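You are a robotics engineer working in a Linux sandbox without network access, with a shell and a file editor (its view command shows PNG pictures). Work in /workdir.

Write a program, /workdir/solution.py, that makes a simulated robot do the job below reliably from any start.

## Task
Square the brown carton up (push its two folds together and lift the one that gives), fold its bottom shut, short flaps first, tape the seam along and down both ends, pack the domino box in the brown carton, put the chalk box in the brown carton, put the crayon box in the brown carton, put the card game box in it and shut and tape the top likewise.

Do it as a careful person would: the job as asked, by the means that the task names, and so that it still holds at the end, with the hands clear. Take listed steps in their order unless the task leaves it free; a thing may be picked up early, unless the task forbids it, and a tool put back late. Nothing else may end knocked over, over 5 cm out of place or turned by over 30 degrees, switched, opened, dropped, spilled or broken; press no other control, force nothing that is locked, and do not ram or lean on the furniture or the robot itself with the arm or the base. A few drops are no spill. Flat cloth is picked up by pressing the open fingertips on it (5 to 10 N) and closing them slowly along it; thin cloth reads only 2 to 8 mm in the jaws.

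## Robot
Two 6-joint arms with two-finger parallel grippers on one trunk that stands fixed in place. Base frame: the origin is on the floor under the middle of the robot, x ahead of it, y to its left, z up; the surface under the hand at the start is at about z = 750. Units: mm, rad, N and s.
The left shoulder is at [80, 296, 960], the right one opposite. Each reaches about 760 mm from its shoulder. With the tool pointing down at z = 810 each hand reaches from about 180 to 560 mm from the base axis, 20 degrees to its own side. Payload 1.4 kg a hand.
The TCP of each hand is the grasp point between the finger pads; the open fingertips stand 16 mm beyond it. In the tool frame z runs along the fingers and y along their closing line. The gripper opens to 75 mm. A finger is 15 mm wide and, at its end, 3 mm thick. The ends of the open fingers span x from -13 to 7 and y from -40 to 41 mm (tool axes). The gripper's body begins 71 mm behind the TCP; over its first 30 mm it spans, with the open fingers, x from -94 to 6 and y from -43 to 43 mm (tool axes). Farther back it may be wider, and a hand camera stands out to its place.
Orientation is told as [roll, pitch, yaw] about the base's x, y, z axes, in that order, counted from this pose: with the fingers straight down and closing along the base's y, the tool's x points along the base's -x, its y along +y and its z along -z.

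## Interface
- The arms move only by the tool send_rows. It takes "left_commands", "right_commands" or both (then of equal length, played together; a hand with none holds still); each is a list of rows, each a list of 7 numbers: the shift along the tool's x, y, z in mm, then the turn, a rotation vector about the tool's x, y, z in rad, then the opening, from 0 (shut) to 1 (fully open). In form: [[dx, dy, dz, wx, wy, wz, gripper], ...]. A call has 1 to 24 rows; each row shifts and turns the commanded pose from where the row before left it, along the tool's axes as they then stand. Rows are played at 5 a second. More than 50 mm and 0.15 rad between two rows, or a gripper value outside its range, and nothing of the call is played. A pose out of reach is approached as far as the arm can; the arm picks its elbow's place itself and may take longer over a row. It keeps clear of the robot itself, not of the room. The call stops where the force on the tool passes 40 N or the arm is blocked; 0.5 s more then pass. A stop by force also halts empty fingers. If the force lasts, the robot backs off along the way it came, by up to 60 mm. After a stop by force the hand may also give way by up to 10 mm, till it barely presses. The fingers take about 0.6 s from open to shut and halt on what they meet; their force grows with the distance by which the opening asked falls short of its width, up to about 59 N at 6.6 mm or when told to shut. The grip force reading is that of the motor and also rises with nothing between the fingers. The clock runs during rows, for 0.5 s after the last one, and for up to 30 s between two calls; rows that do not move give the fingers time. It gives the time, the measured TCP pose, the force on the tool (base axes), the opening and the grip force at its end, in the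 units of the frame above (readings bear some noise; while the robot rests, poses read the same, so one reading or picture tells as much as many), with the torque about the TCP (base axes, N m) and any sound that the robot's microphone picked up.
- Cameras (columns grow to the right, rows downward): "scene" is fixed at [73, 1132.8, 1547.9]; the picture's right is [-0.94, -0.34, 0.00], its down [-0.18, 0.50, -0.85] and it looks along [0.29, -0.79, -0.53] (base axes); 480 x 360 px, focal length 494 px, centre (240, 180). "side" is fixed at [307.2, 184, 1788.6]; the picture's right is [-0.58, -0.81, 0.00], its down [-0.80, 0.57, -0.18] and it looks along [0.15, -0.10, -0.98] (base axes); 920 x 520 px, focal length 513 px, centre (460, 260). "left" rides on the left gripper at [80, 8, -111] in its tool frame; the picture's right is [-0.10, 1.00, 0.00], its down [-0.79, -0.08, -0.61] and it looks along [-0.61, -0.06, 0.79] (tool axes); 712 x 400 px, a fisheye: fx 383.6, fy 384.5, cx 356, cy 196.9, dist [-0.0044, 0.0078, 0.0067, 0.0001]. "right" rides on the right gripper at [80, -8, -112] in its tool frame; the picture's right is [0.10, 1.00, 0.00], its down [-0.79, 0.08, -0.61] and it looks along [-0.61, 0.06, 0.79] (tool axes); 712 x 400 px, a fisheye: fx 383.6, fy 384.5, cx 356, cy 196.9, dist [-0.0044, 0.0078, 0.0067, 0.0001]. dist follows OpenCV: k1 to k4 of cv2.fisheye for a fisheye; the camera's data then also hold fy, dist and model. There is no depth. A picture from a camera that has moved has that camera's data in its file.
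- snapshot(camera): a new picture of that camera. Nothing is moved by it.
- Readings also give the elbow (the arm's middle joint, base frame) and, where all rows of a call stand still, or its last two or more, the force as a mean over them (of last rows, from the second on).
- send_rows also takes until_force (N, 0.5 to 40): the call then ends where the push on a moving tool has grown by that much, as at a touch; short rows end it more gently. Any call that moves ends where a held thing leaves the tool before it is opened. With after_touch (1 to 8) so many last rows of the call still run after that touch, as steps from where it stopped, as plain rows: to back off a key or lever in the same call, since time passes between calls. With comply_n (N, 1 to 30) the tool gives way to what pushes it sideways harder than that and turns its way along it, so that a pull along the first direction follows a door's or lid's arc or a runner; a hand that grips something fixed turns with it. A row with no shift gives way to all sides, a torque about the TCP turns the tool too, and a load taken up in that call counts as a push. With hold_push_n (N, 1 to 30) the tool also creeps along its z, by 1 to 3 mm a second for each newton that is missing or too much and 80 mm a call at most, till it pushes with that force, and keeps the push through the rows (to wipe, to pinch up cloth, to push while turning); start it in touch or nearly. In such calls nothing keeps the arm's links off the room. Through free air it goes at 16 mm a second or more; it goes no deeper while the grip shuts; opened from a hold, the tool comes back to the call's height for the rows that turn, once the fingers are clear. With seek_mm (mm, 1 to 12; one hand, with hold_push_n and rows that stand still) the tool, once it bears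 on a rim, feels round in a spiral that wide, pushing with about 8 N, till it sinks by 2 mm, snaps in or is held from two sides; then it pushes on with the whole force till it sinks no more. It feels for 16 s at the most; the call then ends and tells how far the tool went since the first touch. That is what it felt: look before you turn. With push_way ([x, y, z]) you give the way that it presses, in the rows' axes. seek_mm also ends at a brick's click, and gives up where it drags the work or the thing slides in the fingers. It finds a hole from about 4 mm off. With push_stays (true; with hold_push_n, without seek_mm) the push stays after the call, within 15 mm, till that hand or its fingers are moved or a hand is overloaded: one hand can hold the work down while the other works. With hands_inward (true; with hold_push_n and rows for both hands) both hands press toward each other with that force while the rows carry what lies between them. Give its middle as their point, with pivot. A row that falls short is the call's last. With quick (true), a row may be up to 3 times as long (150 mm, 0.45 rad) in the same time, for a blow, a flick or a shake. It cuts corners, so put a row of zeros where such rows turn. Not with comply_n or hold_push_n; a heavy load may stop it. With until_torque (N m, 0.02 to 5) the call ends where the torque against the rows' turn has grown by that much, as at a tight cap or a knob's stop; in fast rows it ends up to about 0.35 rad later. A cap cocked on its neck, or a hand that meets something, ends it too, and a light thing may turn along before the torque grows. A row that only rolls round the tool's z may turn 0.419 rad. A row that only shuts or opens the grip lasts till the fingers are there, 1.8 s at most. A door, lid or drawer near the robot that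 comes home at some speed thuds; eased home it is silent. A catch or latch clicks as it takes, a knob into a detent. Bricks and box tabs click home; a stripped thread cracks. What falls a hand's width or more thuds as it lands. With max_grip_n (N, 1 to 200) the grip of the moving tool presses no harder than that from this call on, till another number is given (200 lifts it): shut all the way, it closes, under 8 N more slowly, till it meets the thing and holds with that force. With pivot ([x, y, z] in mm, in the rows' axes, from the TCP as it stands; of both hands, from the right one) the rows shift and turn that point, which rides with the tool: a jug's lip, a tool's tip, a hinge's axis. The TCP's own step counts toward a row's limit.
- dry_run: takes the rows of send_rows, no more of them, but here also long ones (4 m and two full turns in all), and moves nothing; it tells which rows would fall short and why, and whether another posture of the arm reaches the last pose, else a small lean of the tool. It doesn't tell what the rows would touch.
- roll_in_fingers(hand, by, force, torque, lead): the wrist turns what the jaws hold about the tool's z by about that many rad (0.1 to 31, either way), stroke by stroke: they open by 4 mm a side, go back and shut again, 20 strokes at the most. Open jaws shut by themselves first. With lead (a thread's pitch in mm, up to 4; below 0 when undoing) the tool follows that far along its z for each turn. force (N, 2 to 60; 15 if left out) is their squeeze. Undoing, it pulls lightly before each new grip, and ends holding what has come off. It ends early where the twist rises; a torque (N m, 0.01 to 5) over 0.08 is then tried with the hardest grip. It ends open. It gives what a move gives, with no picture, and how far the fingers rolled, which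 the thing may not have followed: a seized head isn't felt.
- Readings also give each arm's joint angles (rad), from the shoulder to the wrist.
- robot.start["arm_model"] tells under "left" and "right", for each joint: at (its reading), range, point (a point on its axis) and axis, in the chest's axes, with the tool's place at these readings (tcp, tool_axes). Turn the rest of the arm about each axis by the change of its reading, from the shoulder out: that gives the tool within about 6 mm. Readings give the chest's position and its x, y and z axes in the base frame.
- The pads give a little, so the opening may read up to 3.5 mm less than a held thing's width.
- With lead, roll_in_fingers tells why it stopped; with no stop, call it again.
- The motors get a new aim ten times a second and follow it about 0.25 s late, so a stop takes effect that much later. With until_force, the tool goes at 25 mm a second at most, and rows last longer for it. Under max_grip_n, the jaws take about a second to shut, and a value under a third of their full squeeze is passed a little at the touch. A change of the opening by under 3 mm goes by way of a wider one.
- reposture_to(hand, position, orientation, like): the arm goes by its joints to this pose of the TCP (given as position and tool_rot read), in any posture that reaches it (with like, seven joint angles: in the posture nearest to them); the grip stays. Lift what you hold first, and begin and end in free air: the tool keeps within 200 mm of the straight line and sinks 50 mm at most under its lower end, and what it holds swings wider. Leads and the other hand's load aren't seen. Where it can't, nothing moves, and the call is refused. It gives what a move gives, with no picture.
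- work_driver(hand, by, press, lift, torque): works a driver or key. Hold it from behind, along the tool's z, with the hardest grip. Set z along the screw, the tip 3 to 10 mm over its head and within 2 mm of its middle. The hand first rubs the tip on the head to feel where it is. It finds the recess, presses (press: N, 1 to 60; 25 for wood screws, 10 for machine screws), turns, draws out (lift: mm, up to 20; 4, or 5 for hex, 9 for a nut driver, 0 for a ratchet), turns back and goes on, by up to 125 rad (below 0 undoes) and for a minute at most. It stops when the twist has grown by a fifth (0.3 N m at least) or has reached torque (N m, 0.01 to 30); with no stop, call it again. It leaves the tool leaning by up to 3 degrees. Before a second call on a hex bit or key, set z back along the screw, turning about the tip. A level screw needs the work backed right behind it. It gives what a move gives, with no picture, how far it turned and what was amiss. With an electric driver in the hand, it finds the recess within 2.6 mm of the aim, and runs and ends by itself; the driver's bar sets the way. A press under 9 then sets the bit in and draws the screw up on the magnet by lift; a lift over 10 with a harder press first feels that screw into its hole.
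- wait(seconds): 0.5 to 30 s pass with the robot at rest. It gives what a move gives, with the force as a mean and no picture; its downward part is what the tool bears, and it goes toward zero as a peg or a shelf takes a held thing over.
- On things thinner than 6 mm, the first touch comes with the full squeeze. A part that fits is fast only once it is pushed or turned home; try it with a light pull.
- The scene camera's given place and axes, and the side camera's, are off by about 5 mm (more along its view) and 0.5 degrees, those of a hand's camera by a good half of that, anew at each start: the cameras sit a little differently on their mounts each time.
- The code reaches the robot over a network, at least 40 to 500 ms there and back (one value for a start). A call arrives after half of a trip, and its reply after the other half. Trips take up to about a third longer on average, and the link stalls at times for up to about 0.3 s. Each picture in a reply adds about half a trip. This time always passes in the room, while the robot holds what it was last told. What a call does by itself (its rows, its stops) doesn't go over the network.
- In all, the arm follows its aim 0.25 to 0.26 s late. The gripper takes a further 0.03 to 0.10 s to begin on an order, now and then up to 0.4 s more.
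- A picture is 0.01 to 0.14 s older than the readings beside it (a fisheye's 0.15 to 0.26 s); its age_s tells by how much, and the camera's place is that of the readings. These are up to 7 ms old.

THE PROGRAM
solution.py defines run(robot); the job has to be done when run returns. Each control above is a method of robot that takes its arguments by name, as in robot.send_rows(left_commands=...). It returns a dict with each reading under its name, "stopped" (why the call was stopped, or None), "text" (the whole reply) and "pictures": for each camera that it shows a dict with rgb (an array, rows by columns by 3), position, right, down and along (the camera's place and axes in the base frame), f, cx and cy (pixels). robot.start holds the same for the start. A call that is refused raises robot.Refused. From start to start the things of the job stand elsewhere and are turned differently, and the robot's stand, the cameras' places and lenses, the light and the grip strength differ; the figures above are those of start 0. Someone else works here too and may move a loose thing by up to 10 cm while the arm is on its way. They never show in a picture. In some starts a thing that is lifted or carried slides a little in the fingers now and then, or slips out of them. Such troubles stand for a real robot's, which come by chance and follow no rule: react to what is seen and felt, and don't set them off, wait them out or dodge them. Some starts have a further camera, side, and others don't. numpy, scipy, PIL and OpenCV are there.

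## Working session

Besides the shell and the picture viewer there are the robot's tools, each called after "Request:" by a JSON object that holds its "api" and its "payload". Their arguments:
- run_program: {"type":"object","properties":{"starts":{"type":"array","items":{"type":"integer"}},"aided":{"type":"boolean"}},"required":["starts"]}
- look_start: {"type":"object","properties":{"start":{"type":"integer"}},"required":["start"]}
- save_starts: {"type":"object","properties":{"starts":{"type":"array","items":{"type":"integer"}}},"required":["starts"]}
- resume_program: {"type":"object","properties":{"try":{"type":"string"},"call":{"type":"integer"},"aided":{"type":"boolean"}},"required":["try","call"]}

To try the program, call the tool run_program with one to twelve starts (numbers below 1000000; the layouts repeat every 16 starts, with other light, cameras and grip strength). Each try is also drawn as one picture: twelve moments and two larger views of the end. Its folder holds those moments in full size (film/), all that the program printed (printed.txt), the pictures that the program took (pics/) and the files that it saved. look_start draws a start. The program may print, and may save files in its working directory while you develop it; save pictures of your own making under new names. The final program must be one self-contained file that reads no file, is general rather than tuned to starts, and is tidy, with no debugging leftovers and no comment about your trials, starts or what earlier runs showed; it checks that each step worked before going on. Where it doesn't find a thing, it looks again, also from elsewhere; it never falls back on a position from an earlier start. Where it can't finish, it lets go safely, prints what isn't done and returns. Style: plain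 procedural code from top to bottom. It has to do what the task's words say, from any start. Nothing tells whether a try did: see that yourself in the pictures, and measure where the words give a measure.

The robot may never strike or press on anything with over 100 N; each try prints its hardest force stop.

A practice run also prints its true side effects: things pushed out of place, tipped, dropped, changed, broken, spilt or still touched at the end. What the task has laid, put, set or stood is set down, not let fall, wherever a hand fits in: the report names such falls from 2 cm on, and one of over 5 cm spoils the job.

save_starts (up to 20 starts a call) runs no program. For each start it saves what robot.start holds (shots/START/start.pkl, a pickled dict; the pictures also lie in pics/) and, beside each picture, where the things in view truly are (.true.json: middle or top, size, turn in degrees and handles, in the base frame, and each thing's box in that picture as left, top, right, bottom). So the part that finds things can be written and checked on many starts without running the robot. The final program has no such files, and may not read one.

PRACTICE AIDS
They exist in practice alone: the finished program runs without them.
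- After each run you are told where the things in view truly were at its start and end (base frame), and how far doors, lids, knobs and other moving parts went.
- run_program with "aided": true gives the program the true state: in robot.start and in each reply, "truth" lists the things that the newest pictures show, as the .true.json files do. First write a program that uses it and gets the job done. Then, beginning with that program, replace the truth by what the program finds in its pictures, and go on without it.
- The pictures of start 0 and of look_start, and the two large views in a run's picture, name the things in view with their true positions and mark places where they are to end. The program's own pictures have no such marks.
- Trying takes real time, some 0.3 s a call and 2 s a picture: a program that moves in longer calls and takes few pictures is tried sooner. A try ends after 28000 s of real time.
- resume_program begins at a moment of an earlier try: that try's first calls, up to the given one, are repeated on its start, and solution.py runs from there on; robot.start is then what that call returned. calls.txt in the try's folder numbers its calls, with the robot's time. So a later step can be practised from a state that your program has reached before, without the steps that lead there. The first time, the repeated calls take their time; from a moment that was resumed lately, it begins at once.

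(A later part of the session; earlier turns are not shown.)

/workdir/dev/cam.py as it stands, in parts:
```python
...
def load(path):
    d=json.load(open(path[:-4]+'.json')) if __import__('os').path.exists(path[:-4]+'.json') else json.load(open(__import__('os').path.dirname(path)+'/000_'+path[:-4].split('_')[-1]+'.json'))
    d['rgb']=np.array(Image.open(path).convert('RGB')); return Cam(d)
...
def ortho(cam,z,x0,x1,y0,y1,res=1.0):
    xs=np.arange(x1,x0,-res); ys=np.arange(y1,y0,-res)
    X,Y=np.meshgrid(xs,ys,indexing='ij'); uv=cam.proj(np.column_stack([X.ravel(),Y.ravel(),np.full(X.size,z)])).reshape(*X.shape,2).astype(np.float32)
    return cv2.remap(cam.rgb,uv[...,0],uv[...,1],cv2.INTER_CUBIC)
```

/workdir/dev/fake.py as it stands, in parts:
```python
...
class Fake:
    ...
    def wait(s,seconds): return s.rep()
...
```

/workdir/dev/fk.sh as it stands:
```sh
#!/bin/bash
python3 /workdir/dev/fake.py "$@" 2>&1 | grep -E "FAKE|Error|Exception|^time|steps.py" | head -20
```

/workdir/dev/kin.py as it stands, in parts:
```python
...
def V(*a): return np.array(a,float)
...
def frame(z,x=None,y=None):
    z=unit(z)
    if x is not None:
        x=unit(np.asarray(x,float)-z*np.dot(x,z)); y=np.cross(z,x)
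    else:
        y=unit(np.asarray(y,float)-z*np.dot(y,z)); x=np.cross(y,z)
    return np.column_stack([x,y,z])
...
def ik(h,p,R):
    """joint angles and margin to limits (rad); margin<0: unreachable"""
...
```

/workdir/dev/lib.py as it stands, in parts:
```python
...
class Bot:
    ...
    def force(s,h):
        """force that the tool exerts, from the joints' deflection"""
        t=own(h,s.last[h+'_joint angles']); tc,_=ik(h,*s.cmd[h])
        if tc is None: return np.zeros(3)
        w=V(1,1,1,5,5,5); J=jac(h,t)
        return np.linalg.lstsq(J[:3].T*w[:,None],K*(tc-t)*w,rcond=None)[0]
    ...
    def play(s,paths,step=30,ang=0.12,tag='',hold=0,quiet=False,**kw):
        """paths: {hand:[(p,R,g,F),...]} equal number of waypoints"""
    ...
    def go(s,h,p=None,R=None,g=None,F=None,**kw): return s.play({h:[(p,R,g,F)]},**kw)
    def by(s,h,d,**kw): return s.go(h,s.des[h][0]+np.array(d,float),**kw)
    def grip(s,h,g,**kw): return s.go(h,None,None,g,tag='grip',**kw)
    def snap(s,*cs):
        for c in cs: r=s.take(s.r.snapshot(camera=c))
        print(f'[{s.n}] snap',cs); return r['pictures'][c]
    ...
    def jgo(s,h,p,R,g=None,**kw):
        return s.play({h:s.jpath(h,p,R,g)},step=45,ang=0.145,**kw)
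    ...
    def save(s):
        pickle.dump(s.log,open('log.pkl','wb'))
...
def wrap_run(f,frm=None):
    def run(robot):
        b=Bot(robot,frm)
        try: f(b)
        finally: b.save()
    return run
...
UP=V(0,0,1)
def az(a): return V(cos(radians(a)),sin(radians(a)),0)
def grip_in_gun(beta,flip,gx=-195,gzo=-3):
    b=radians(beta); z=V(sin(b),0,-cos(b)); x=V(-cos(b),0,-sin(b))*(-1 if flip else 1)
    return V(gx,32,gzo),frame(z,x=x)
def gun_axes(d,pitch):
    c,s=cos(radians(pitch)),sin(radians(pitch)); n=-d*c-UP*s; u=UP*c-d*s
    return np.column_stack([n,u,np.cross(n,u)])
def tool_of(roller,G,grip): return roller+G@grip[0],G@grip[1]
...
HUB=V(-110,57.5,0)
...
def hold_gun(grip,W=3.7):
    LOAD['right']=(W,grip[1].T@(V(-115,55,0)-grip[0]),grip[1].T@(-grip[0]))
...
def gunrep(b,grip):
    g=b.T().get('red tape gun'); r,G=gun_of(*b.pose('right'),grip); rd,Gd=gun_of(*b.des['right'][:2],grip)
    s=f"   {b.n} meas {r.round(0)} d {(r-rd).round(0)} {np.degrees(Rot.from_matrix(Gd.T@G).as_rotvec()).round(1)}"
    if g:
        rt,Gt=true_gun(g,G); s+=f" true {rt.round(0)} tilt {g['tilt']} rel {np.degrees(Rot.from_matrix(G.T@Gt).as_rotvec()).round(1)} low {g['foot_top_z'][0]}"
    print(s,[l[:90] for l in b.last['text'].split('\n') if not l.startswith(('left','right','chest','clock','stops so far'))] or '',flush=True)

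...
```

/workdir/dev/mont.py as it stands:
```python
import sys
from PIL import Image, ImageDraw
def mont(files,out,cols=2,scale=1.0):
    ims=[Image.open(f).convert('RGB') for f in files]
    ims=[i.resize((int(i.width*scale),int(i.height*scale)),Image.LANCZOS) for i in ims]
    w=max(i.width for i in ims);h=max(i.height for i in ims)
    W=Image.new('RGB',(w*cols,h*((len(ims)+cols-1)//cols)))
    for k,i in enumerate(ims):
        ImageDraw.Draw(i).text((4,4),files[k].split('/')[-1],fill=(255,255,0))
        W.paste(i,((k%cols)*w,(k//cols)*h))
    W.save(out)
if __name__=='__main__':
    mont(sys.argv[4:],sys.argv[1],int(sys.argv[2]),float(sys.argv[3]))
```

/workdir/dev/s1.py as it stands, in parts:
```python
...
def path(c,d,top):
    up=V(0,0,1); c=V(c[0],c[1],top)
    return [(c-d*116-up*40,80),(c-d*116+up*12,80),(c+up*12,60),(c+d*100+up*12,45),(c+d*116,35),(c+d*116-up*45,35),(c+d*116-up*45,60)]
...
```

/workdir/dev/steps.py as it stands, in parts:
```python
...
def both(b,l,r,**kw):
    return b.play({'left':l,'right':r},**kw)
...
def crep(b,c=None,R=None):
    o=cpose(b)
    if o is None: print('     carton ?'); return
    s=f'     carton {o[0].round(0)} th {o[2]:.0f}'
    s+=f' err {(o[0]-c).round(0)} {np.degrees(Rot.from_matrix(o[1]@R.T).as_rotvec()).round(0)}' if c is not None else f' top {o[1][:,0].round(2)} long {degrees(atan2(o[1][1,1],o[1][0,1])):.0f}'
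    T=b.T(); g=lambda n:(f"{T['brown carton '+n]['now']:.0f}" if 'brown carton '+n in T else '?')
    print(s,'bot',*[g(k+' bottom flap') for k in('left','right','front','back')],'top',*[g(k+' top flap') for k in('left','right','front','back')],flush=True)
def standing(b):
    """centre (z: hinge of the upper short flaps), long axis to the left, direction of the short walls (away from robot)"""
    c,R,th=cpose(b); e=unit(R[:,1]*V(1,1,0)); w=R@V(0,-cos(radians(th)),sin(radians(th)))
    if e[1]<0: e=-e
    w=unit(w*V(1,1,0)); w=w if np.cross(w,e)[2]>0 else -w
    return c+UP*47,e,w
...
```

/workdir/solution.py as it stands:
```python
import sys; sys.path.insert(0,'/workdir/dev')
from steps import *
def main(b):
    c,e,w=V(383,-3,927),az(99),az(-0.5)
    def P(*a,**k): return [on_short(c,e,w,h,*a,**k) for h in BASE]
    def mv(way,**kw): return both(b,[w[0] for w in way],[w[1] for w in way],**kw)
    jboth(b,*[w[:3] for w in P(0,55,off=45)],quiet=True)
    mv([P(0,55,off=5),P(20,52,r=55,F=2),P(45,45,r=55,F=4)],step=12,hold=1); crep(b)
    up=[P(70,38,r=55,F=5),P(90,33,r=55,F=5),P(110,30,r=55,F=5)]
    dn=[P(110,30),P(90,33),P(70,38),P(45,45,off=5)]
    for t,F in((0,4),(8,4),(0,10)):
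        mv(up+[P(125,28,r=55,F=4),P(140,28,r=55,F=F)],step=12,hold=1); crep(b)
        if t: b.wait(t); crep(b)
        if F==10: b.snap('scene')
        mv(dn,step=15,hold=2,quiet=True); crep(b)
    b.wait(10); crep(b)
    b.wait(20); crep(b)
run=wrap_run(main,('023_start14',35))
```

View /workdir/v/a.png

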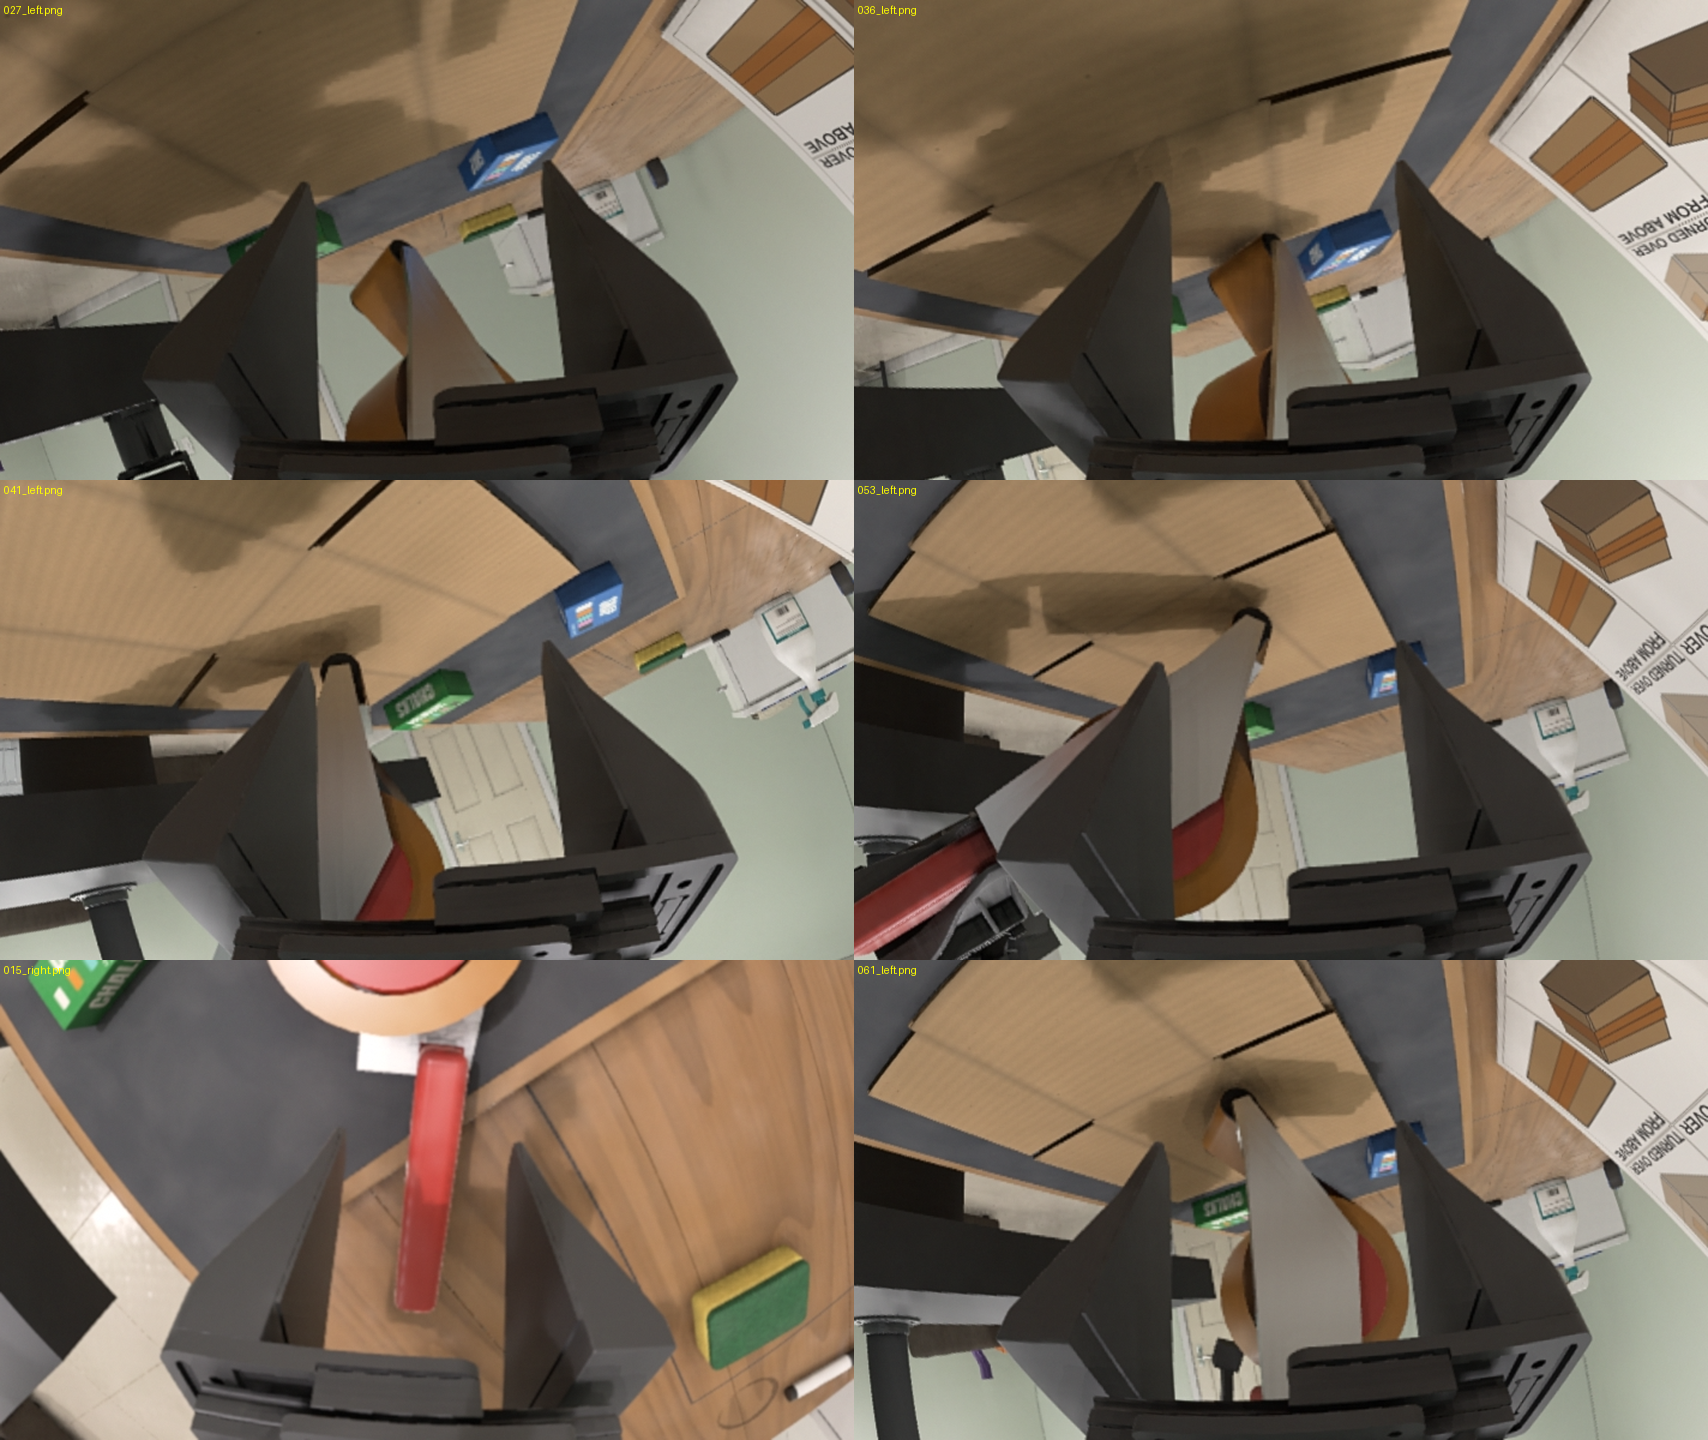

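```bash
cd /workdir; python3 - <<'E'
import sys; sys.path.insert(0,'dev')
from cam import *
import json,os
ims=[]
for s in range(16):
    f=f'shots/{s}/pics/000_side.png'
    if not os.path.exists(f): print(s,'no side'); continue
    g=[t for t in json.load(open(f[:-4]+'.true.json'))['things'] if t['name']=='red tape gun']
    if not g: continue
    c=g[0]['centre']; cam=load(f)
    ims.append(ortho(cam,800,c[0]-40,c[0]+200,c[1]-110,c[1]+90,0.6))
ims=ims[:12]
while len(ims)%4: ims.append(ims[0]*0)
Image.fromarray(np.vstack([np.hstack(ims[i:i+4]) for i in range(0,len(ims),4)])).save('v/a.png')
E
```

```text
(no output)
```

View /workdir/v/a.png

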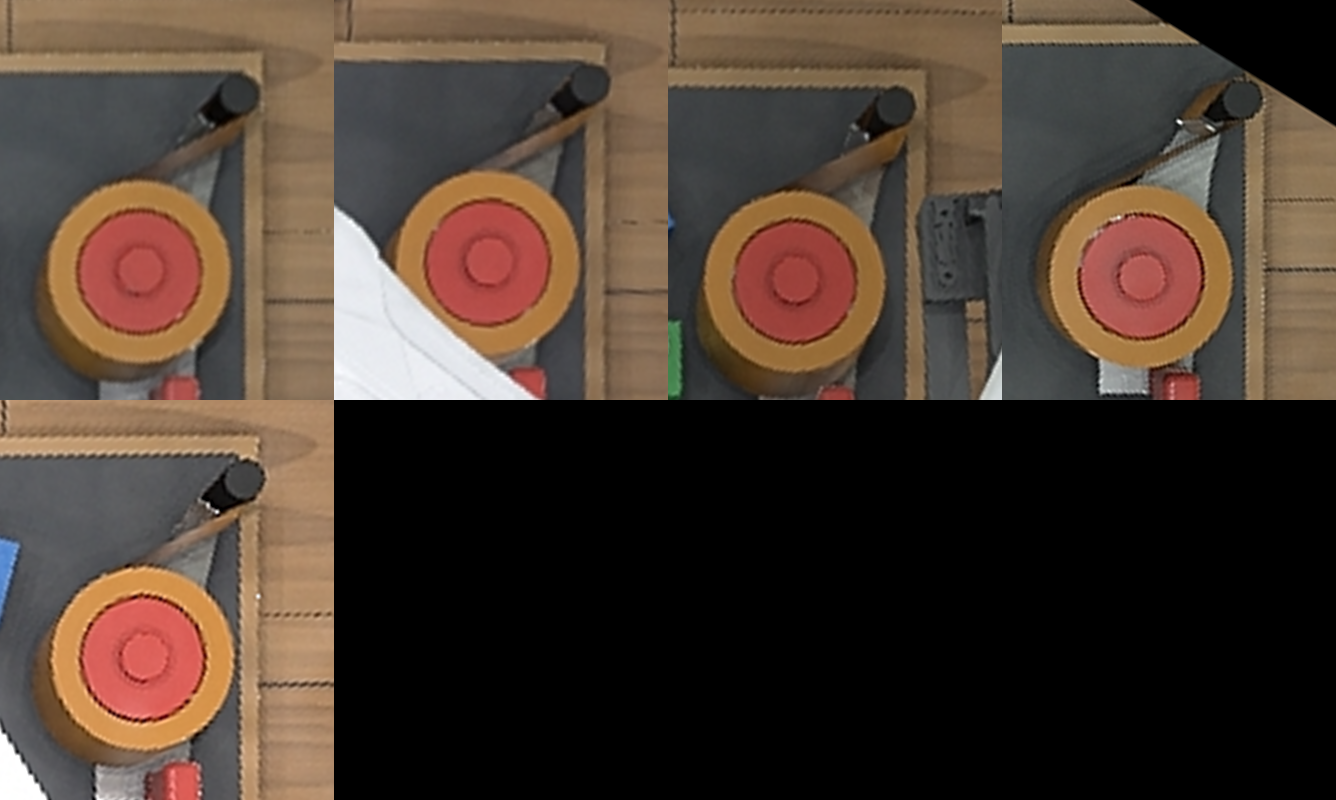

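```bash
cd /workdir/dev; cat > s5.py <<'E'
from lib import *
import itertools
def path(c,d,top):
    c=V(c[0],c[1],top)
    return [(c-d*116-UP*45,80),(c-d*116+UP*12,80),(c+UP*12,55),(c+d*100+UP*12,40),(c+d*116,35),(c+d*116-UP*45,35),(c+d*116-UP*45,62)]
for flip in (0,1):
  for beta in (-15,0,15,30,45):
    g=grip_in_gun(beta,flip); row=[]
    for a in range(75,226,15):
        best=(-9,)
        for cx,cy in itertools.product((350,390,430,470),(-120,-80,-40,0,40,80)):
            d=az(a); m=9
            for top in (932,862):
                for r,p in path((cx,cy),d,top):
                    m=min(m,ik('right',*tool_of(r,gun_axes(d,p),g))[1])
                    if m<best[0]: break
                if m<best[0]: break
            best=max(best,(m,cx,cy))
        if best[0]>-0.05: row.append(f'{a}:{best[0]:.2f}@{best[1]},{best[2]}')
    print(flip,beta,' '.join(row))
E
python3 s5.py
```

```text
0 -15 
0 0 
0 15 
0 30 
0 45 
1 -15 105:0.05@470,40 120:0.14@470,80 135:0.20@470,80 150:0.07@470,80
1 0 75:0.22@430,-120 90:0.43@470,-120 105:0.57@470,-40 120:0.63@470,40 135:0.60@470,80 150:0.38@470,80 165:0.20@470,80 180:0.06@430,80 195:-0.02@390,80
1 15 105:0.42@470,-120 120:0.59@470,-120 135:0.74@470,-40 150:0.76@430,80 165:0.60@350,80 180:0.28@350,80
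1 30 120:0.43@470,-120 135:0.58@470,-120 150:0.63@430,-40 165:0.63@350,40 180:0.22@350,0
1 45 135:0.39@430,-80 150:0.41@350,0 165:0.22@350,-40
```

```bash
cd /workdir/dev; cat > s5.py <<'E'
from lib import *
import itertools
def path(c,d,top):
    c=V(c[0],c[1],top)
    return [(c-d*116-UP*45,80),(c-d*116+UP*12,80),(c+UP*12,55),(c+d*100+UP*12,40),(c+d*116,35),(c+d*116-UP*45,35),(c+d*116-UP*45,62)]
for h,azs,betas in(('right',(99,120),(0,15)),('left',(75,90),(0,15,30))):
 for a in azs:
  for beta in betas:
    g=grip_in_gun(beta,1); d=az(a); print(h,'az',a,'beta',beta)
    for cx in (390,440,490):
        print('  ',cx,' | '.join(' '.join(f"{min(ik(h,*tool_of(r,gun_axes(d,p),g))[1] for r,p in path((cx,cy),d,top)):5.2f}" for top in(932,862)) for cy in (-90,-40,10,60,110)))
print(np.round([ik('right',*tool_of(r,gun_axes(az(99),p),grip_in_gun(0,1)))[1] for r,p in path((392,-7),az(99),932)],2))
E
python3 s5.py; cd ..; python3 - <<'E'
import json,glob
for s in range(16):
    T={t['name']:t for f in glob.glob(f'shots/{s}/pics/*.true.json') for t in json.load(open(f))['things']}
    f=lambda n:(f"{n[:5]}({T[n]['centre'][0]:.0f},{T[n]['centre'][1]:.0f},{T[n]['yaw']%180:.0f})" if n in T else n[:5]+'?')
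    c=T['brown carton inside']
    print(s,T['black work board']['centre'][:2],f"carton({c['top'][0]+45:.0f},{c['top'][1]-70:.0f},{c['yaw']+90:.0f})",*[f(n) for n in('domino box','crayon box','chalk box','card game box')])
E
```

```text
right az 99 beta 0
   390  0.38  0.24 |  0.35  0.32 |  0.12  0.33 | -1.34 -1.24 | -1.76 -1.66
   440  0.47  0.40 |  0.44  0.44 | -1.06  0.16 | -1.44 -1.33 | -1.86 -1.75
   490  0.56  0.56 |  0.43  0.52 | -1.18 -1.08 | -1.57 -1.46 | -1.99 -1.88
right az 99 beta 15
   390  0.21  0.21 | -1.20 -1.02 | -1.62 -1.43 | -2.07 -1.89 | -2.57 -2.38
   440  0.29  0.29 | -1.21 -1.04 | -1.62 -1.44 | -2.06 -1.88 | -2.54 -2.36
   490  0.18  0.36 | -1.30 -1.14 | -1.70 -1.53 | -2.13 -1.96 | -2.60 -2.43
right az 120 beta 0
   390  0.57  0.36 |  0.59  0.42 |  0.58  0.50 |  0.57  0.57 |  0.20  0.44
   440  0.64  0.38 |  0.70  0.50 |  0.68  0.59 |  0.66  0.61 |  0.04  0.35
   490  0.66  0.41 |  0.75  0.53 |  0.77  0.63 |  0.64  0.66 | -1.05  0.17
right az 120 beta 15
   390  0.39  0.39 |  0.38  0.38 |  0.38  0.38 | -1.02  0.37 | -1.40 -1.24
   440  0.50  0.50 |  0.48  0.48 |  0.46  0.46 | -1.03  0.35 | -1.42 -1.26
   490  0.61  0.61 |  0.58  0.58 |  0.55  0.55 | -1.09  0.20 | -1.47 -1.32
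left az 75 beta 0
   390  0.41  0.10 |  0.38  0.09 |  0.39  0.09 |  0.43  0.11 |  0.48  0.15
   440  0.54  0.19 |  0.54  0.18 |  0.54  0.18 |  0.55  0.20 |  0.56  0.24
   490  0.59  0.29 |  0.58  0.28 |  0.58  0.28 |  0.59  0.30 |  0.61  0.34
left az 75 beta 15
   390  0.52  0.43 |  0.56  0.42 |  0.59  0.45 |  0.65  0.50 |  0.54  0.53
   440  0.34  0.56 |  0.74  0.57 |  0.77  0.60 |  0.73  0.66 |  0.60  0.60
   490 -1.02  0.57 |  0.57  0.65 |  0.87  0.68 |  0.77  0.73 |  0.66  0.66
left az 75 beta 30
   390 -1.17  0.42 |  0.31  0.64 |  0.62  0.62 |  0.50  0.50 |  0.40  0.40
   440 -1.28  0.14 | -1.01  0.67 |  0.55  0.65 |  0.54  0.54 |  0.45  0.45
   490 -1.43 -1.11 | -1.16  0.44 |  0.27  0.68 |  0.58  0.58 |  0.49  0.49
left az 90 beta 0
   390  0.19  0.01 |  0.14 -0.01 |  0.12 -0.04 |  0.14 -0.01 |  0.20  0.01
   440  0.34  0.07 |  0.29  0.05 |  0.27  0.04 |  0.29  0.05 |  0.35  0.08
   490 -1.03  0.15 |  0.46  0.13 |  0.45  0.12 |  0.46  0.13 |  0.52  0.16
left az 90 beta 15
   390 -1.16  0.12 |  0.28  0.09 |  0.29  0.10 |  0.34  0.16 |  0.42  0.26
   440 -1.25  0.09 |  0.18  0.27 |  0.43  0.28 |  0.47  0.33 |  0.55  0.42
   490 -1.39 -1.11 | -1.08  0.46 |  0.48  0.47 |  0.64  0.52 |  0.71  0.58
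left az 90 beta 30
   390 -1.53 -1.19 | -1.21  0.26 |  0.22  0.31 |  0.59  0.40 |  0.50  0.50
   440 -1.64 -1.31 | -1.33 -0.03 | -1.05  0.48 |  0.49  0.55 |  0.59  0.59
   490 -1.79 -1.46 | -1.48 -1.15 | -1.20  0.36 |  0.14  0.73 |  0.57  0.66
[0.59 0.78 0.51 0.36 0.34 0.34 0.41]
0 [480.0, 96.0] carton(480,96,0) domin(538,413,92) crayo(426,330,9) chalk(390,-139,2) card (562,-149,166)
1 [390.0, -90.0] carton(390,-90,0) domin(510,218,137) crayo(341,237,149) chalk(345,-323,108) card (497,-297,173)Traceback (most recent call last):
  File "<stdin>", line 6, in <module>
KeyError: 'black work board'
```

```bash
cd /workdir; python3 - <<'E'
import json,glob
for s in range(16):
    T={t['name']:t for f in glob.glob(f'shots/{s}/pics/*.true.json') for t in json.load(open(f))['things']}
    f=lambda n:(f"{n[:5]}({T[n]['centre'][0]:.0f},{T[n]['centre'][1]:.0f},{T[n]['yaw']%180:.0f})" if n in T else n[:5]+'?')
    c=T.get('brown carton inside')
    print(s,f('black work board'),f"carton({c['top'][0]+45:.0f},{c['top'][1]-70:.0f},{c['yaw']+90:.0f})" if c else '?',*[f(n) for n in('domino box','crayon box','chalk box','card game box','red tape gun')])
E
```

```text
0 black(480,96,90) carton(480,96,0) domin(538,413,92) crayo(426,330,9) chalk(390,-139,2) card (562,-149,166) red t?
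1 black(390,-90,90) carton(390,-90,0) domin(510,218,137) crayo(341,237,149) chalk(345,-323,108) card (497,-297,173) red t?
2 black? carton(490,10,0) domin(629,297,171) crayo(482,348,139) chalk(423,-220,179) card (535,-225,5) red t(499,-350,0)
3 black(440,10,90) carton(440,10,0) domin(585,321,92) crayo(411,298,108) chalk(302,-210,43) card (509,-221,100) red t?
4 black(390,110,90) carton(390,110,0) domin(539,381,157) crayo(348,376,84) chalk(247,-127,122) card (550,43,81) red t(398,-250,0)
5 black(390,10,90) carton(390,10,0) domin(474,288,108) crayo(268,286,16) chalk(397,-232,91) card (501,-226,34) red t(398,-350,0)
6 black(490,60,90) carton(492,38,6) domin(574,377,52) crayo(377,282,52) chalk(327,-137,112) card (535,-175,5) red t?
7 black(390,-90,90) carton(332,16,-6) domin(533,178,82) crayo(433,246,30) chalk(288,-311,71) card (495,-323,111) red t?
8 black(390,10,90) carton(390,10,0) domin(477,357,132) crayo(249,251,133) chalk(300,-225,2) card (537,-224,114) red t?
9 black(390,10,90) carton(390,10,0) domin(513,315,69) crayo(234,249,110) chalk(235,-83,84) card (515,-232,25) red t?
10 black(440,10,90) carton(440,10,0) domin(600,174,98) crayo(330,230,163) chalk(350,-225,2) card (485,-225,5) red t(449,-350,0)
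11 black(490,60,90) carton(490,60,0) domin(580,341,95) crayo(380,378,60) chalk(337,72,87) card (652,-99,99) red t?
12 black(390,-90,90) carton(390,-90,0) domin(459,255,136) crayo(334,135,142) chalk(249,-311,36) card (435,-325,5) red t?
13 black? carton(390,-40,0) domin(472,263,162) crayo(324,309,31) chalk(388,-270,67) card (510,-277,163) red t?
14 black(390,-40,90) carton(390,-40,0) domin(502,206,116) crayo(313,296,53) chalk(300,-275,2) card (499,-278,75) red t(398,-400,0)
15 black(390,-40,90) carton(390,-40,0) domin(478,226,103) crayo(359,306,56) chalk(213,-34,81) card (435,-275,5) red t?
```

```bash
cd /workdir; cat runs/012_start14/solution.py; cat runs/016_start14/solution.py; cat dev/s3.py
```

```text
import sys; sys.path.insert(0,'/workdir/dev')
from lib import *
def main(b):
    roller=V(539,-450,786); hub=roller+HUB
    g0=grip_in_gun(0,0); g1=grip_in_gun(15,1)
    at=lambda psi,g,dz=0: tool_of(hub-Rz(radians(psi))@HUB+UP*dz,Rz(radians(psi)),g)
    b.jgo('right',*at(0,g0,90),g=0.7,hold=1)
    b.snap('side'); gunstate(b)
    b.go('right',*at(0,g0,0),step=20,hold=2); b.grip('right',0,hold=1); gunstate(b)
    b.go('right',*at(0,g0,30),step=10,hold=3); gunstate(b)
    b.play({'right':[at(p,g0,30) for p in(15,30,45)]},step=15,hold=2); gunstate(b)
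    b.snap('scene')
    b.go('right',*at(45,g0,0),step=8,hold=2); b.grip('right',0.7,hold=1); b.by('right',(0,0,90)); gunstate(b)
    b.jgo('right',*at(45,g1,90),hold=1)
    b.snap('right','side'); gunstate(b)
run=wrap_run(main)
import sys; sys.path.insert(0,'/workdir/dev')
from lib import *
def main(b):
    g1=grip_in_gun(15,1); g1=(Rz(radians(-4))@(g1[0]-V(-195,32,0))+V(-195,32,0),Rz(radians(-4))@g1[1]); hold_gun(g1)
    d=az(135); G=gun_axes(d,45); r0=V(440,-140,767+12.5)
    def mv(way,step=30,**kw): b.play({'right':gun_path(b,g1,way)},step=step,hold=2,quiet=True,**kw); gunrep(b,g1)
    b.jgo('left',*look('left',r0+d*30,(560,130,900)),quiet=True)
    b.play({'right':gun_swing(b,g1,r0+UP*70,G,849)},step=45,ang=0.145,hold=1,quiet=True); gunrep(b,g1)
    mv([(r0+UP*10,G)],10)
    for f in (3,6,10): mv([(r0,G,(0,0,-f))],8)
    for s in (30,60,90): mv([(r0+d*s,G,(0,0,-10))],8)
    b.snap('left')
    mv([(r0+d*100+UP*30,G)],8)
    b.snap('left','scene')
run=wrap_run(main,('013_start14',18))
from lib import *
def clamp(c,Rc,half,al,side,cam,ph):
    s=1 if side=='left' else -1
    z=V(sin(radians(al)),-s*cos(radians(al)),0); x=V(-cos(radians(al)),-s*sin(radians(al)),0)*cam
    R=Rc@Ry(radians(ph))@frame(z,x=x); return tip(R,c+Rc@V(0,s*half,0)),R
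if __name__=='__main__':
 for cam in(1,-1):
  for half,yaw in((100,0),(70,-20)):
   for al in(30,45):
    print('cam',cam,'half',half,'yaw',yaw,'al',al)
    for ph,z in((20,850),(30,850),(40,850),(30,880),(110,860),(120,860),(130,860),(130,820)):
        print('   ',ph,z,[round(float(min(ik(h,*clamp(V(cx,cy,z),Rz(radians(yaw)),half,al,h,cam,ph))[1] for h in BASE)),2) for cx,cy in((340,0),(380,0),(420,0),(460,0),(500,0),(380,70),(460,70),(460,140))])
```

```bash
cd /workdir; cat >> dev/steps.py <<'E'
def mv2(b,way,**kw): return both(b,[w[0] for w in way],[w[1] for w in way],**kw)
def on_long(c,e,w,h,phi,lean=50,r=52,off=0,F=0,g=0):
    s=1 if h=='left' else -1; n=-s*np.cross(e,UP); a=radians(phi)
    nrm=-n*cos(a)+UP*sin(a)
    p=c+UP*3.5+s*w*71.7+(UP*cos(a)+n*sin(a))*r+nrm*(3+off)
    R=frame(-s*e*sin(radians(lean))-UP*cos(radians(lean)),x=s*e-UP)
    return (p-R[:,2]*16-R[:,0]*5,R,0,-nrm*F)
def fold_long(b,c,e,w,dwell=6):
    P=lambda *a,**k:[on_long(c,e,w,h,*a,**k) for h in BASE]
    out=[(p+s*e*110+UP*20,R,g,F) for (p,R,g,F),s in zip(P(0,off=30),(1,-1))]
    mv2(b,[out,P(0,off=30)],quiet=True)
    mv2(b,[P(0,off=8),P(20,off=4,F=2),P(45,F=4)],step=12,hold=1); crep(b)
    mv2(b,[P(70,F=5),P(90,F=8)],step=12,hold=1); crep(b)
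    b.wait(dwell); crep(b)
    mv2(b,[P(70),P(45,off=5),P(25,off=10)],step=15,hold=2,quiet=True); crep(b)
    mv2(b,[[(p+s*e*130+UP*10,R,g,F) for (p,R,g,F),s in zip(P(25,off=10),(1,-1))]],quiet=True)
def astride(c,e,at,up=0,F=0,lean=55):
    R=frame(-e*sin(radians(lean))-UP*cos(radians(lean)),x=e-UP)
    return (c+e*at+UP*(5.2+up)-R[:,2]*16-R[:,0]*7,R,1,V(0,0,-F))
def gun_true(b):
    g=b.truth['red tape gun']; G=Rz(radians(g['yaw'])); r=np.array(g['centre'])+G@V(141,-50,0); r[2]=786
    return r,G
def turn_gun(b,roller,G,psi):
    hub=roller+G@HUB; g0=grip_in_gun(0,0)
    at=lambda a,dz=0: tool_of(hub-Rz(radians(a))@G@HUB+UP*dz,Rz(radians(a))@G,g0)
    b.jgo('right',*at(0,100),g=0.7,quiet=True)
    b.go('right',*at(0),step=20,hold=2,quiet=True); b.grip('right',0,hold=1)
    b.play({'right':[at(0,30)]+[at(psi*k/3,30) for k in(1,2,3)]},step=15,quiet=True)
    b.go('right',*at(psi),step=8,hold=2,quiet=True); b.grip('right',0.7,hold=1,quiet=True); b.by('right',(0,0,90),quiet=True)
    return hub-Rz(radians(psi+4))@G@HUB,Rz(radians(psi+4))@G
def take_gun(b,roller,G,beta):
    g1=grip_in_gun(beta,1); g1=(Rz(radians(-4))@(g1[0]-V(-195,32,0))+V(-195,32,0),Rz(radians(-4))@g1[1])
    p,R=tool_of(roller,G,g1)
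    b.jgo('right',p-R[:,2]*90,R,g=0.7,quiet=True); b.go('right',p-UP*3,R,step=15,hold=2,quiet=True); b.grip('right',0,hold=1)
    hold_gun(g1); b.by('right',(0,0,120),step=20,hold=1,quiet=True); b.mem['grip']=g1; gunrep(b,g1)
    return g1
E
cat > solution.py <<'E'
import sys; sys.path.insert(0,'/workdir/dev')
from steps import *
def main(b):
    c,e,w=V(392,-7,927),az(98.5),az(6)
    fold_long(b,c,e,w)
    b.snap('scene'); crep(b)
    r,G=turn_gun(b,V(539,-450,786),np.eye(3),60)
    g1=take_gun(b,r,G,0)
    b.play({'left':[astride(c,e,75,70),astride(c,e,75,40)]},hold=1); crep(b)
    b.play({'left':[astride(c,e,75,0,6),astride(c,e,75,0,15)]},step=8,hold=2); crep(b)
    b.snap('left','scene'); crep(b)
run=wrap_run(main,('025_start14',48))
E
dev/fk.sh 025_start14 48
```

```text
time 46.30000000000001
```

Request:
{"api": "resume_program", "payload": {"try": "025_start14", "call": 48, "aided": true}}

```text
start 14: the program ran to its end; ended at 191 s after 23 calls; force stops 0; side effects: toy carton left bottom is still touched; toy carton back bottom is still touched; tape gun is still touched; picture: runs/026_start14/film.png
truly, at the start (base frame, mm): domino box middle [502.0, 206.0, 777.0], turned 116.0 degrees; brown carton inside top [345.0, 30.0, 832.0], turned -90.0 degrees; chalk box middle [300.0, -275.0, 774.0], turned 2.0 degrees; crayon box middle [313.0, 296.0, 773.0], turned -127.0 degrees; card game box middle [499.0, -278.0, 771.0], turned -105.0 degrees; brown carton back bottom flap middle [304.0, -110.0, 770.0], turned to 0.0 degrees (shut 90.0, open 0.0); brown carton left bottom flap middle [308.0, 60.0, 767.0], turned to 0.0 degrees (shut 90.0, open 0.0); brown carton back wall middle [390.0, -110.0, 770.0], turned to 178.0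 degrees (shut 90.0, open 0.0); brown carton left wall middle [390.0, 60.0, 767.0], turned to 2.0 degrees (shut 90.0, open 0.0); brown carton front bottom flap middle [304.0, 30.0, 761.0], turned to 0.0 degrees (shut 90.0, open 0.0); black work board middle [390.0, -40.0, 754.0], turned -90.0 degrees; brown carton back top flap middle [476.0, -110.0, 770.0], turned to 0.0 degrees (shut 90.0, open 0.0); brown carton left top flap middle [472.0, 60.0, 767.0], turned to 0.0 degrees (shut 90.0, open 0.0); brown carton front top flap middle [476.0, 30.0, 761.0], turned to 0.0 degrees (shut 90.0, open 0.0); base tier left door middle [368.0, 434.0, 871.0], turned to 0.0 degrees (shut 0.0, open 150.0); red tape gun middle [398.0, -400.0, 788.0], turned 0.0 degrees
truly, at the end (base frame, mm): brown carton middle [319.0, -23.0, 880.0], turned -80.0 degrees; domino box middle [502.0, 206.0, 777.0], turned 116.0 degrees; brown carton inside top [390.0, -11.0, 925.0], turned -80.0 degrees; chalk box middle [300.0, -275.0, 774.0], turned 2.0 degrees; crayon box middle [313.0, 296.0, 773.0], turned -127.0 degrees; card game box middle [495.0, -262.0, 771.0], turned -105.0 degrees; brown carton left bottom flap middle [378.0, 51.0, 925.0], turned to 93.3 degrees (shut 90.0, open 0.0); brown carton left wall middle [374.0, 86.0, 880.0], turned to 87.2 degrees (shut 90.0, open 0.0); red tape gun middle [421.0, -417.0, 901.0], turned 64.0 degrees; brown carton back bottom flap middle [429.0, -11.0, 942.0], turned to 71.9 degrees (shut 90.0, open 0.0); brown carton front bottom flap middle [329.0, -22.0, 966.0], turned to 15.1 degrees (shut 90.0, open 0.0); brown carton back wall middle [462.0, -6.0, 880.0], turned to 92.8 degrees (shut 90.0, open 0.0); brown carton left top flap middle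 [374.0, 85.0, 798.0], turned to 1.3 degrees (shut 90.0, open 0.0); brown carton right bottom flap middle [403.0, -79.0, 926.0], turned to 92.3 degrees (shut 90.0, open 0.0); brown carton back top flap middle [460.0, -6.0, 794.0], turned to 4.0 degrees (shut 90.0, open 0.0); brown carton front top flap middle [321.0, -23.0, 794.0], turned to 2.9 degrees (shut 90.0, open 0.0)
truly, parts that move: brown carton back bottom flap turns from 90 (shut) to 0 (open) degrees: 0 at the start, -3.9 to 76.4 on the way, 71.9 at the end; brown carton left bottom flap turns from 90 (shut) to 0 (open) degrees: 0 at the start, 0 to 153.2 on the way, 93.3 at the end; brown carton back wall turns from 90 (shut) to 0 (open) degrees: 178 at the start, 92.5 to 178 on the way, 92.8 at the end; brown carton left wall turns from 90 (shut) to 0 (open) degrees: 2 at the start, 2 to 87.5 on the way, 87.2 at the end; brown carton front bottom flap turns from 90 (shut) to 0 (open) degrees: 0 at the start, -4 to 36.9 on the way, 15.1 at the end; brown carton back top flap turns from 90 (shut) to 0 (open) degrees: 0 at the start, 0 to 15.7 on the way, 4 at the end; brown carton left top flap turns from 90 (shut) to 0 (open) degrees: 0 at the start, 0 to 1.3 on the way, 1.3 at the end; brown carton front top flap turns from 90 (shut) to 0 (open) degrees: 0 at the start, -7.5 to 3 on the way, 2.9 at the end
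[50 t=143.7]  l p=(445,11,986) d=(17,7,3) dr=(0,-4,2) F=(-5.3,-1.4,-2.8) w=0.3 | r p=(341,-23,985) d=(-16,-5,1) dr=(-1,4,-0) F=(5.4,2.7,-5.1) w=0.0 
     carton [397. -11. 880.] th 87 top [-0. -0. -1.] long 97 bot 90 93 28 28 top ? -0 -1 6
[51 t=145.7]  l p=(435,10,952) d=(24,8,4) dr=(1,-5,3) F=(-3.9,-0.7,-7.2) w=0.3 | r p=(338,-21,948) d=(-36,-6,0) dr=(-2,9,1) F=(5.1,3.1,-11.2) w=0.0 
     carton [410. -10. 879.] th 87 top [-0.01 -0.   -1.  ] long 97 bot 90 93 37 74 top 1 ? -8 16
[52 t=152.3] wait l p=(433,10,951) d=(22,8,3) dr=(1,-4,3) F=(-3.4,-1.0,-7.4) w=0.3 | r p=(338,-21,948) d=(-35,-5,-0) dr=(-2,9,1) F=(5.1,3.0,-11.1) w=0.0 
     carton [410. -10. 879.] th 87 top [-0.01  0.   -1.  ] long 97 bot 90 93 37 76 top 1 ? -8 16
     carton [413.  -9. 887.] th 88 top [-0.12 -0.02 -0.99] long 97 bot 90 92 19 41 top ? -0 -1 6
[55] snap ('scene',)
     carton [399. -14. 880.] th 87 top [-0. -0. -1.] long 98 bot 90 92 19 39 top 1 -0 0 ?
[58 t=165.1] grip r p=(345,-416,789) d=(1,2,6) dr=(-0,-0,0) F=(0.0,-0.5,-4.0) w=21.8 
[66 t=182.6] grip r p=(416,-479,780) d=(2,1,-0) dr=(-0,-0,0) F=(-0.2,-0.1,0.2) w=21.7 
   67 meas [ 530. -317.  898.] d [ 2.  1. -5.] [ 0.5 -0.3 -0.1] true [ 527. -312.  897.] tilt 1 rel [0.2 1.1 0.3] low 870.0 
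[68 t=186.4]  l p=(380,77,989) d=(0,0,2) dr=(-0,-1,0) F=(-0.2,-0.2,-0.6) w=75.0 
     carton [394. -14. 881.] th 87 top [ 0.  0. -1.] long 100 bot 90 92 17 39 top 1 ? 1 ?
[69 t=190.4]  l p=(393,83,939) d=(13,7,-8) dr=(3,-4,1) F=(-3.5,0.9,-11.0) w=75.0 
     carton [391. -14. 880.] th 87 top [-0. -0. -1.] long 100 bot 93 92 15 72 top 1 ? 3 4
[71] snap ('left', 'scene')
     carton [391. -14. 880.] th 87 top [-0. -0. -1.] long 100 bot 93 92 15 72 top 1 ? 3 4
```

```bash
cd /workdir; ls runs/026_start14/film runs/026_start14/pics | grep png | tr '\n' ' '; python3 dev/mont.py v/a.png 3 1.2 runs/026_start14/film/0[2-5]*.png $(ls runs/026_start14/pics/*_scene.png | tail -1) $(ls runs/026_start14/pics/*_left.png | tail -1)
```

```text
00_70s.png 01_76s.png 02_89s.png 03_97s.png 04_104s.png 05_118s.png 06_152s.png 07_157s.png 08_165s.png 09_177s.png 10_191s.png 11_191s.png 079_scene.png 097_left.png 098_scene.png 
```

View /workdir/v/a.png

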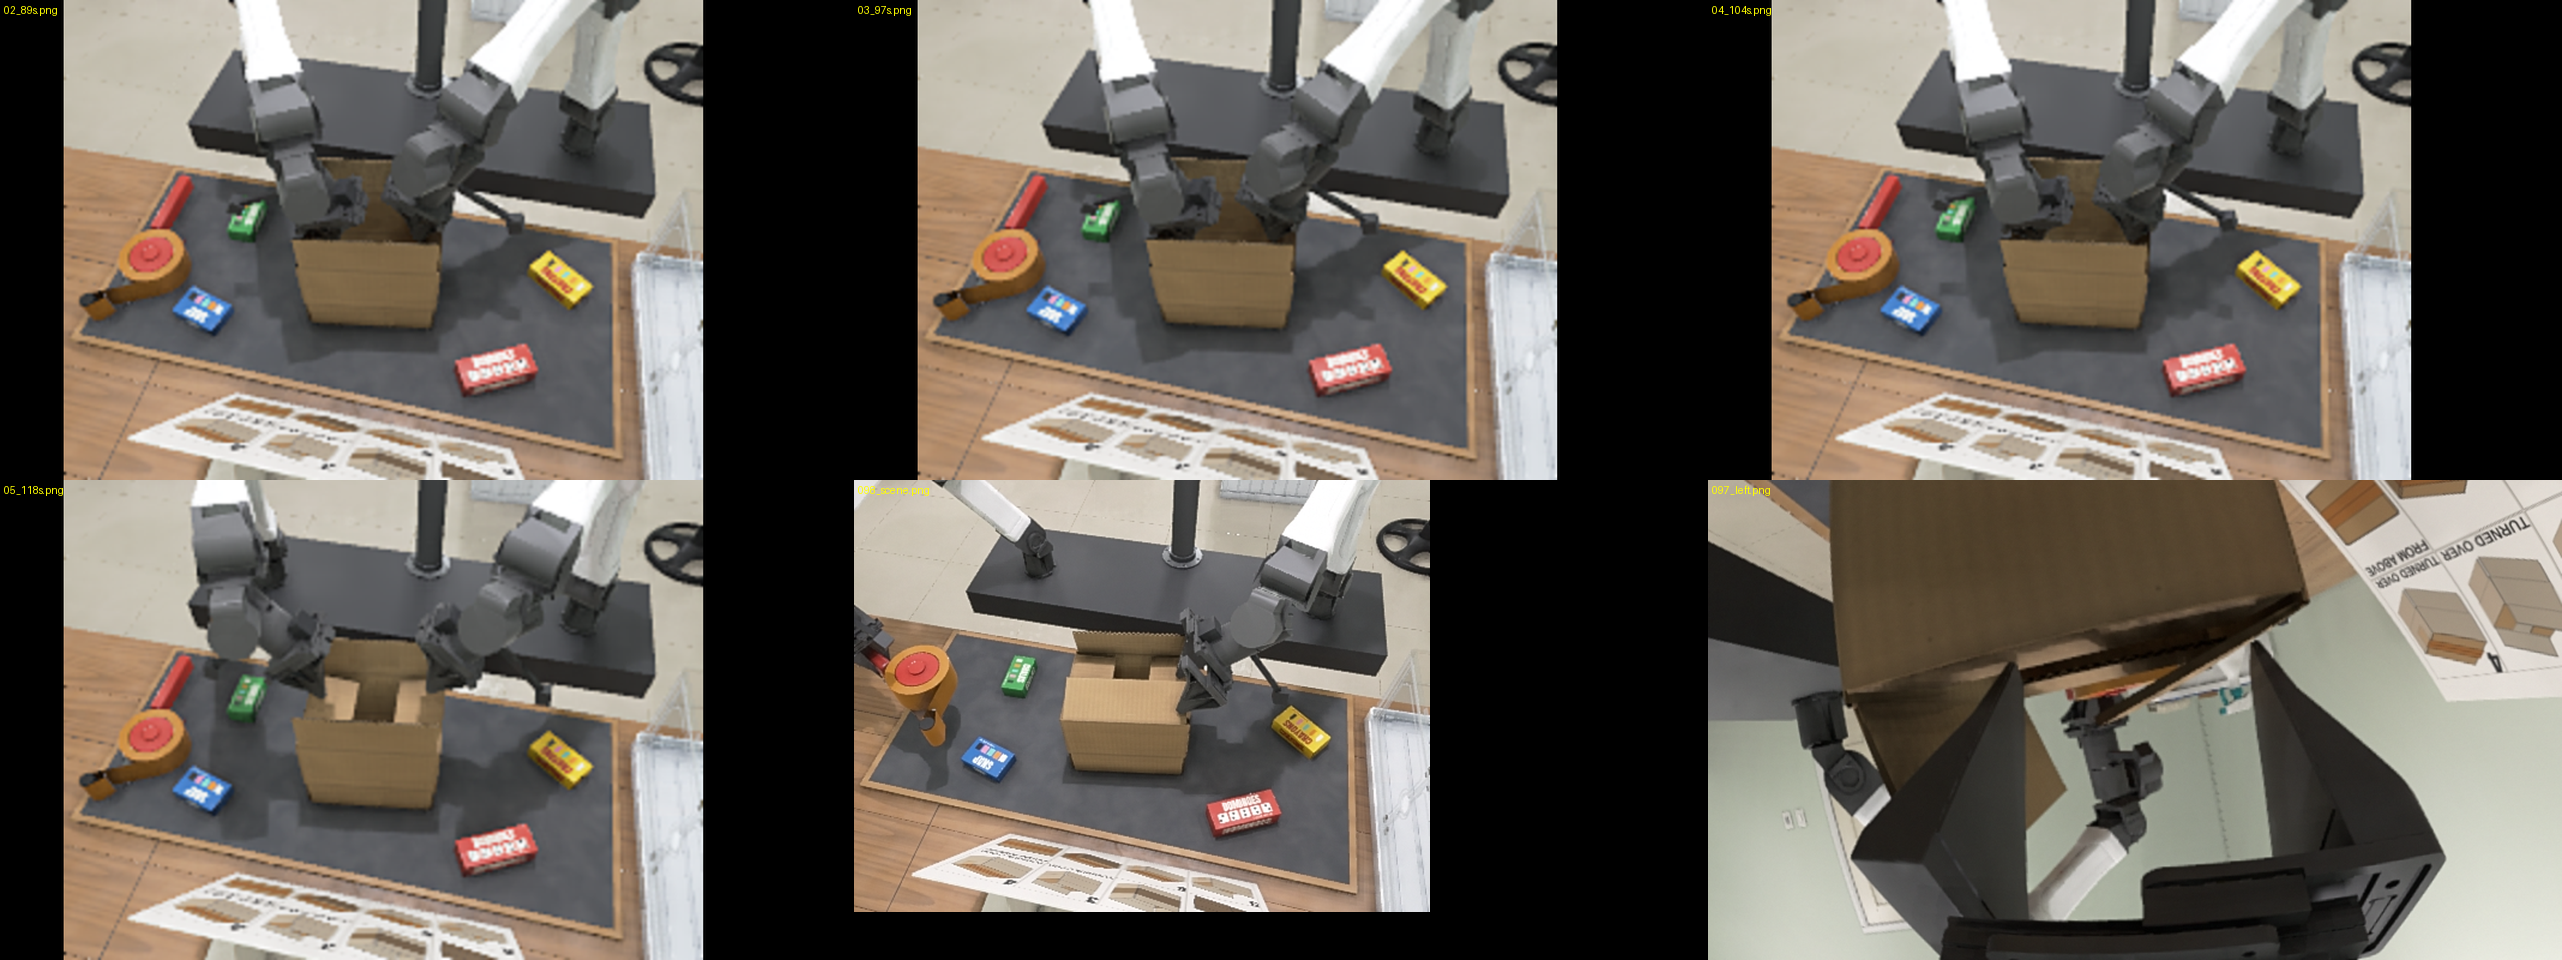

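```bash
cd /workdir; python3 - <<'E'
s=open('dev/steps.py').read()
a=s.index('def fold_long'); e=s.index('def astride')
s=s[:a]+'''def fold_long(b,c,e,w,dwell=6):
    P=lambda *a,**k:[on_long(c,e,w,h,*a,**k) for h in BASE]
    out=[(p+s*e*110+UP*20,R,g,F) for (p,R,g,F),s in zip(P(0,off=30),(1,-1))]
    mv2(b,[out,P(0,off=30)],quiet=True)
    f={h:3 for h in BASE}
    for phi in (10,25,40,55,70,85,92):
        mv2(b,[[on_long(c,e,w,h,phi,r=56,off=np.interp(phi,[0,60],[6,0]),F=f[h]+(2 if phi<45 else 0)) for h in BASE]],step=10,hold=1); crep(b)
        f={h:np.clip(b.force(h)@on_long(c,e,w,h,phi,F=1)[3],2,12) for h in BASE}
    b.wait(dwell); crep(b)
    mv2(b,[P(70,F=2),P(45,off=5),P(25,off=10)],step=15,hold=2,quiet=True); crep(b)
    mv2(b,[[(p+s*e*130+UP*10,R,g,F) for (p,R,g,F),s in zip(P(25,off=10),(1,-1))]],quiet=True)
'''+s[e:]
s=s.replace("def astride(c,e,at,up=0,F=0,lean=55):","def astride(c,e,at,up=0,F=0,lean=55,g=1):").replace("R,1,V(0,0,-F))","R,g,V(0,0,-F))")
open('dev/steps.py','w').write(s)
E
cat > solution.py <<'E'
import sys; sys.path.insert(0,'/workdir/dev')
from steps import *
def main(b):
    c,e,w=V(392,-7,927),az(98.5),az(6)
    crep(b)
    fold_long(b,c,e,w)
    b.snap('scene'); crep(b)
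    c,e,w=standing(b)
    b.play({'left':[astride(c,e,75,70),astride(c,e,75,45)]},hold=1); crep(b)
    for up,F,g in((25,5,1),(10,10,0.85),(0,12,0.7),(0,16,0.6)):
        b.play({'left':[astride(c,e,75,up,F,g=g)]},step=8,hold=2); crep(b)
    b.snap('left','scene'); crep(b)
run=wrap_run(main,('025_start14',48))
E
dev/fk.sh 025_start14 48
```

```text
time 26.1
```

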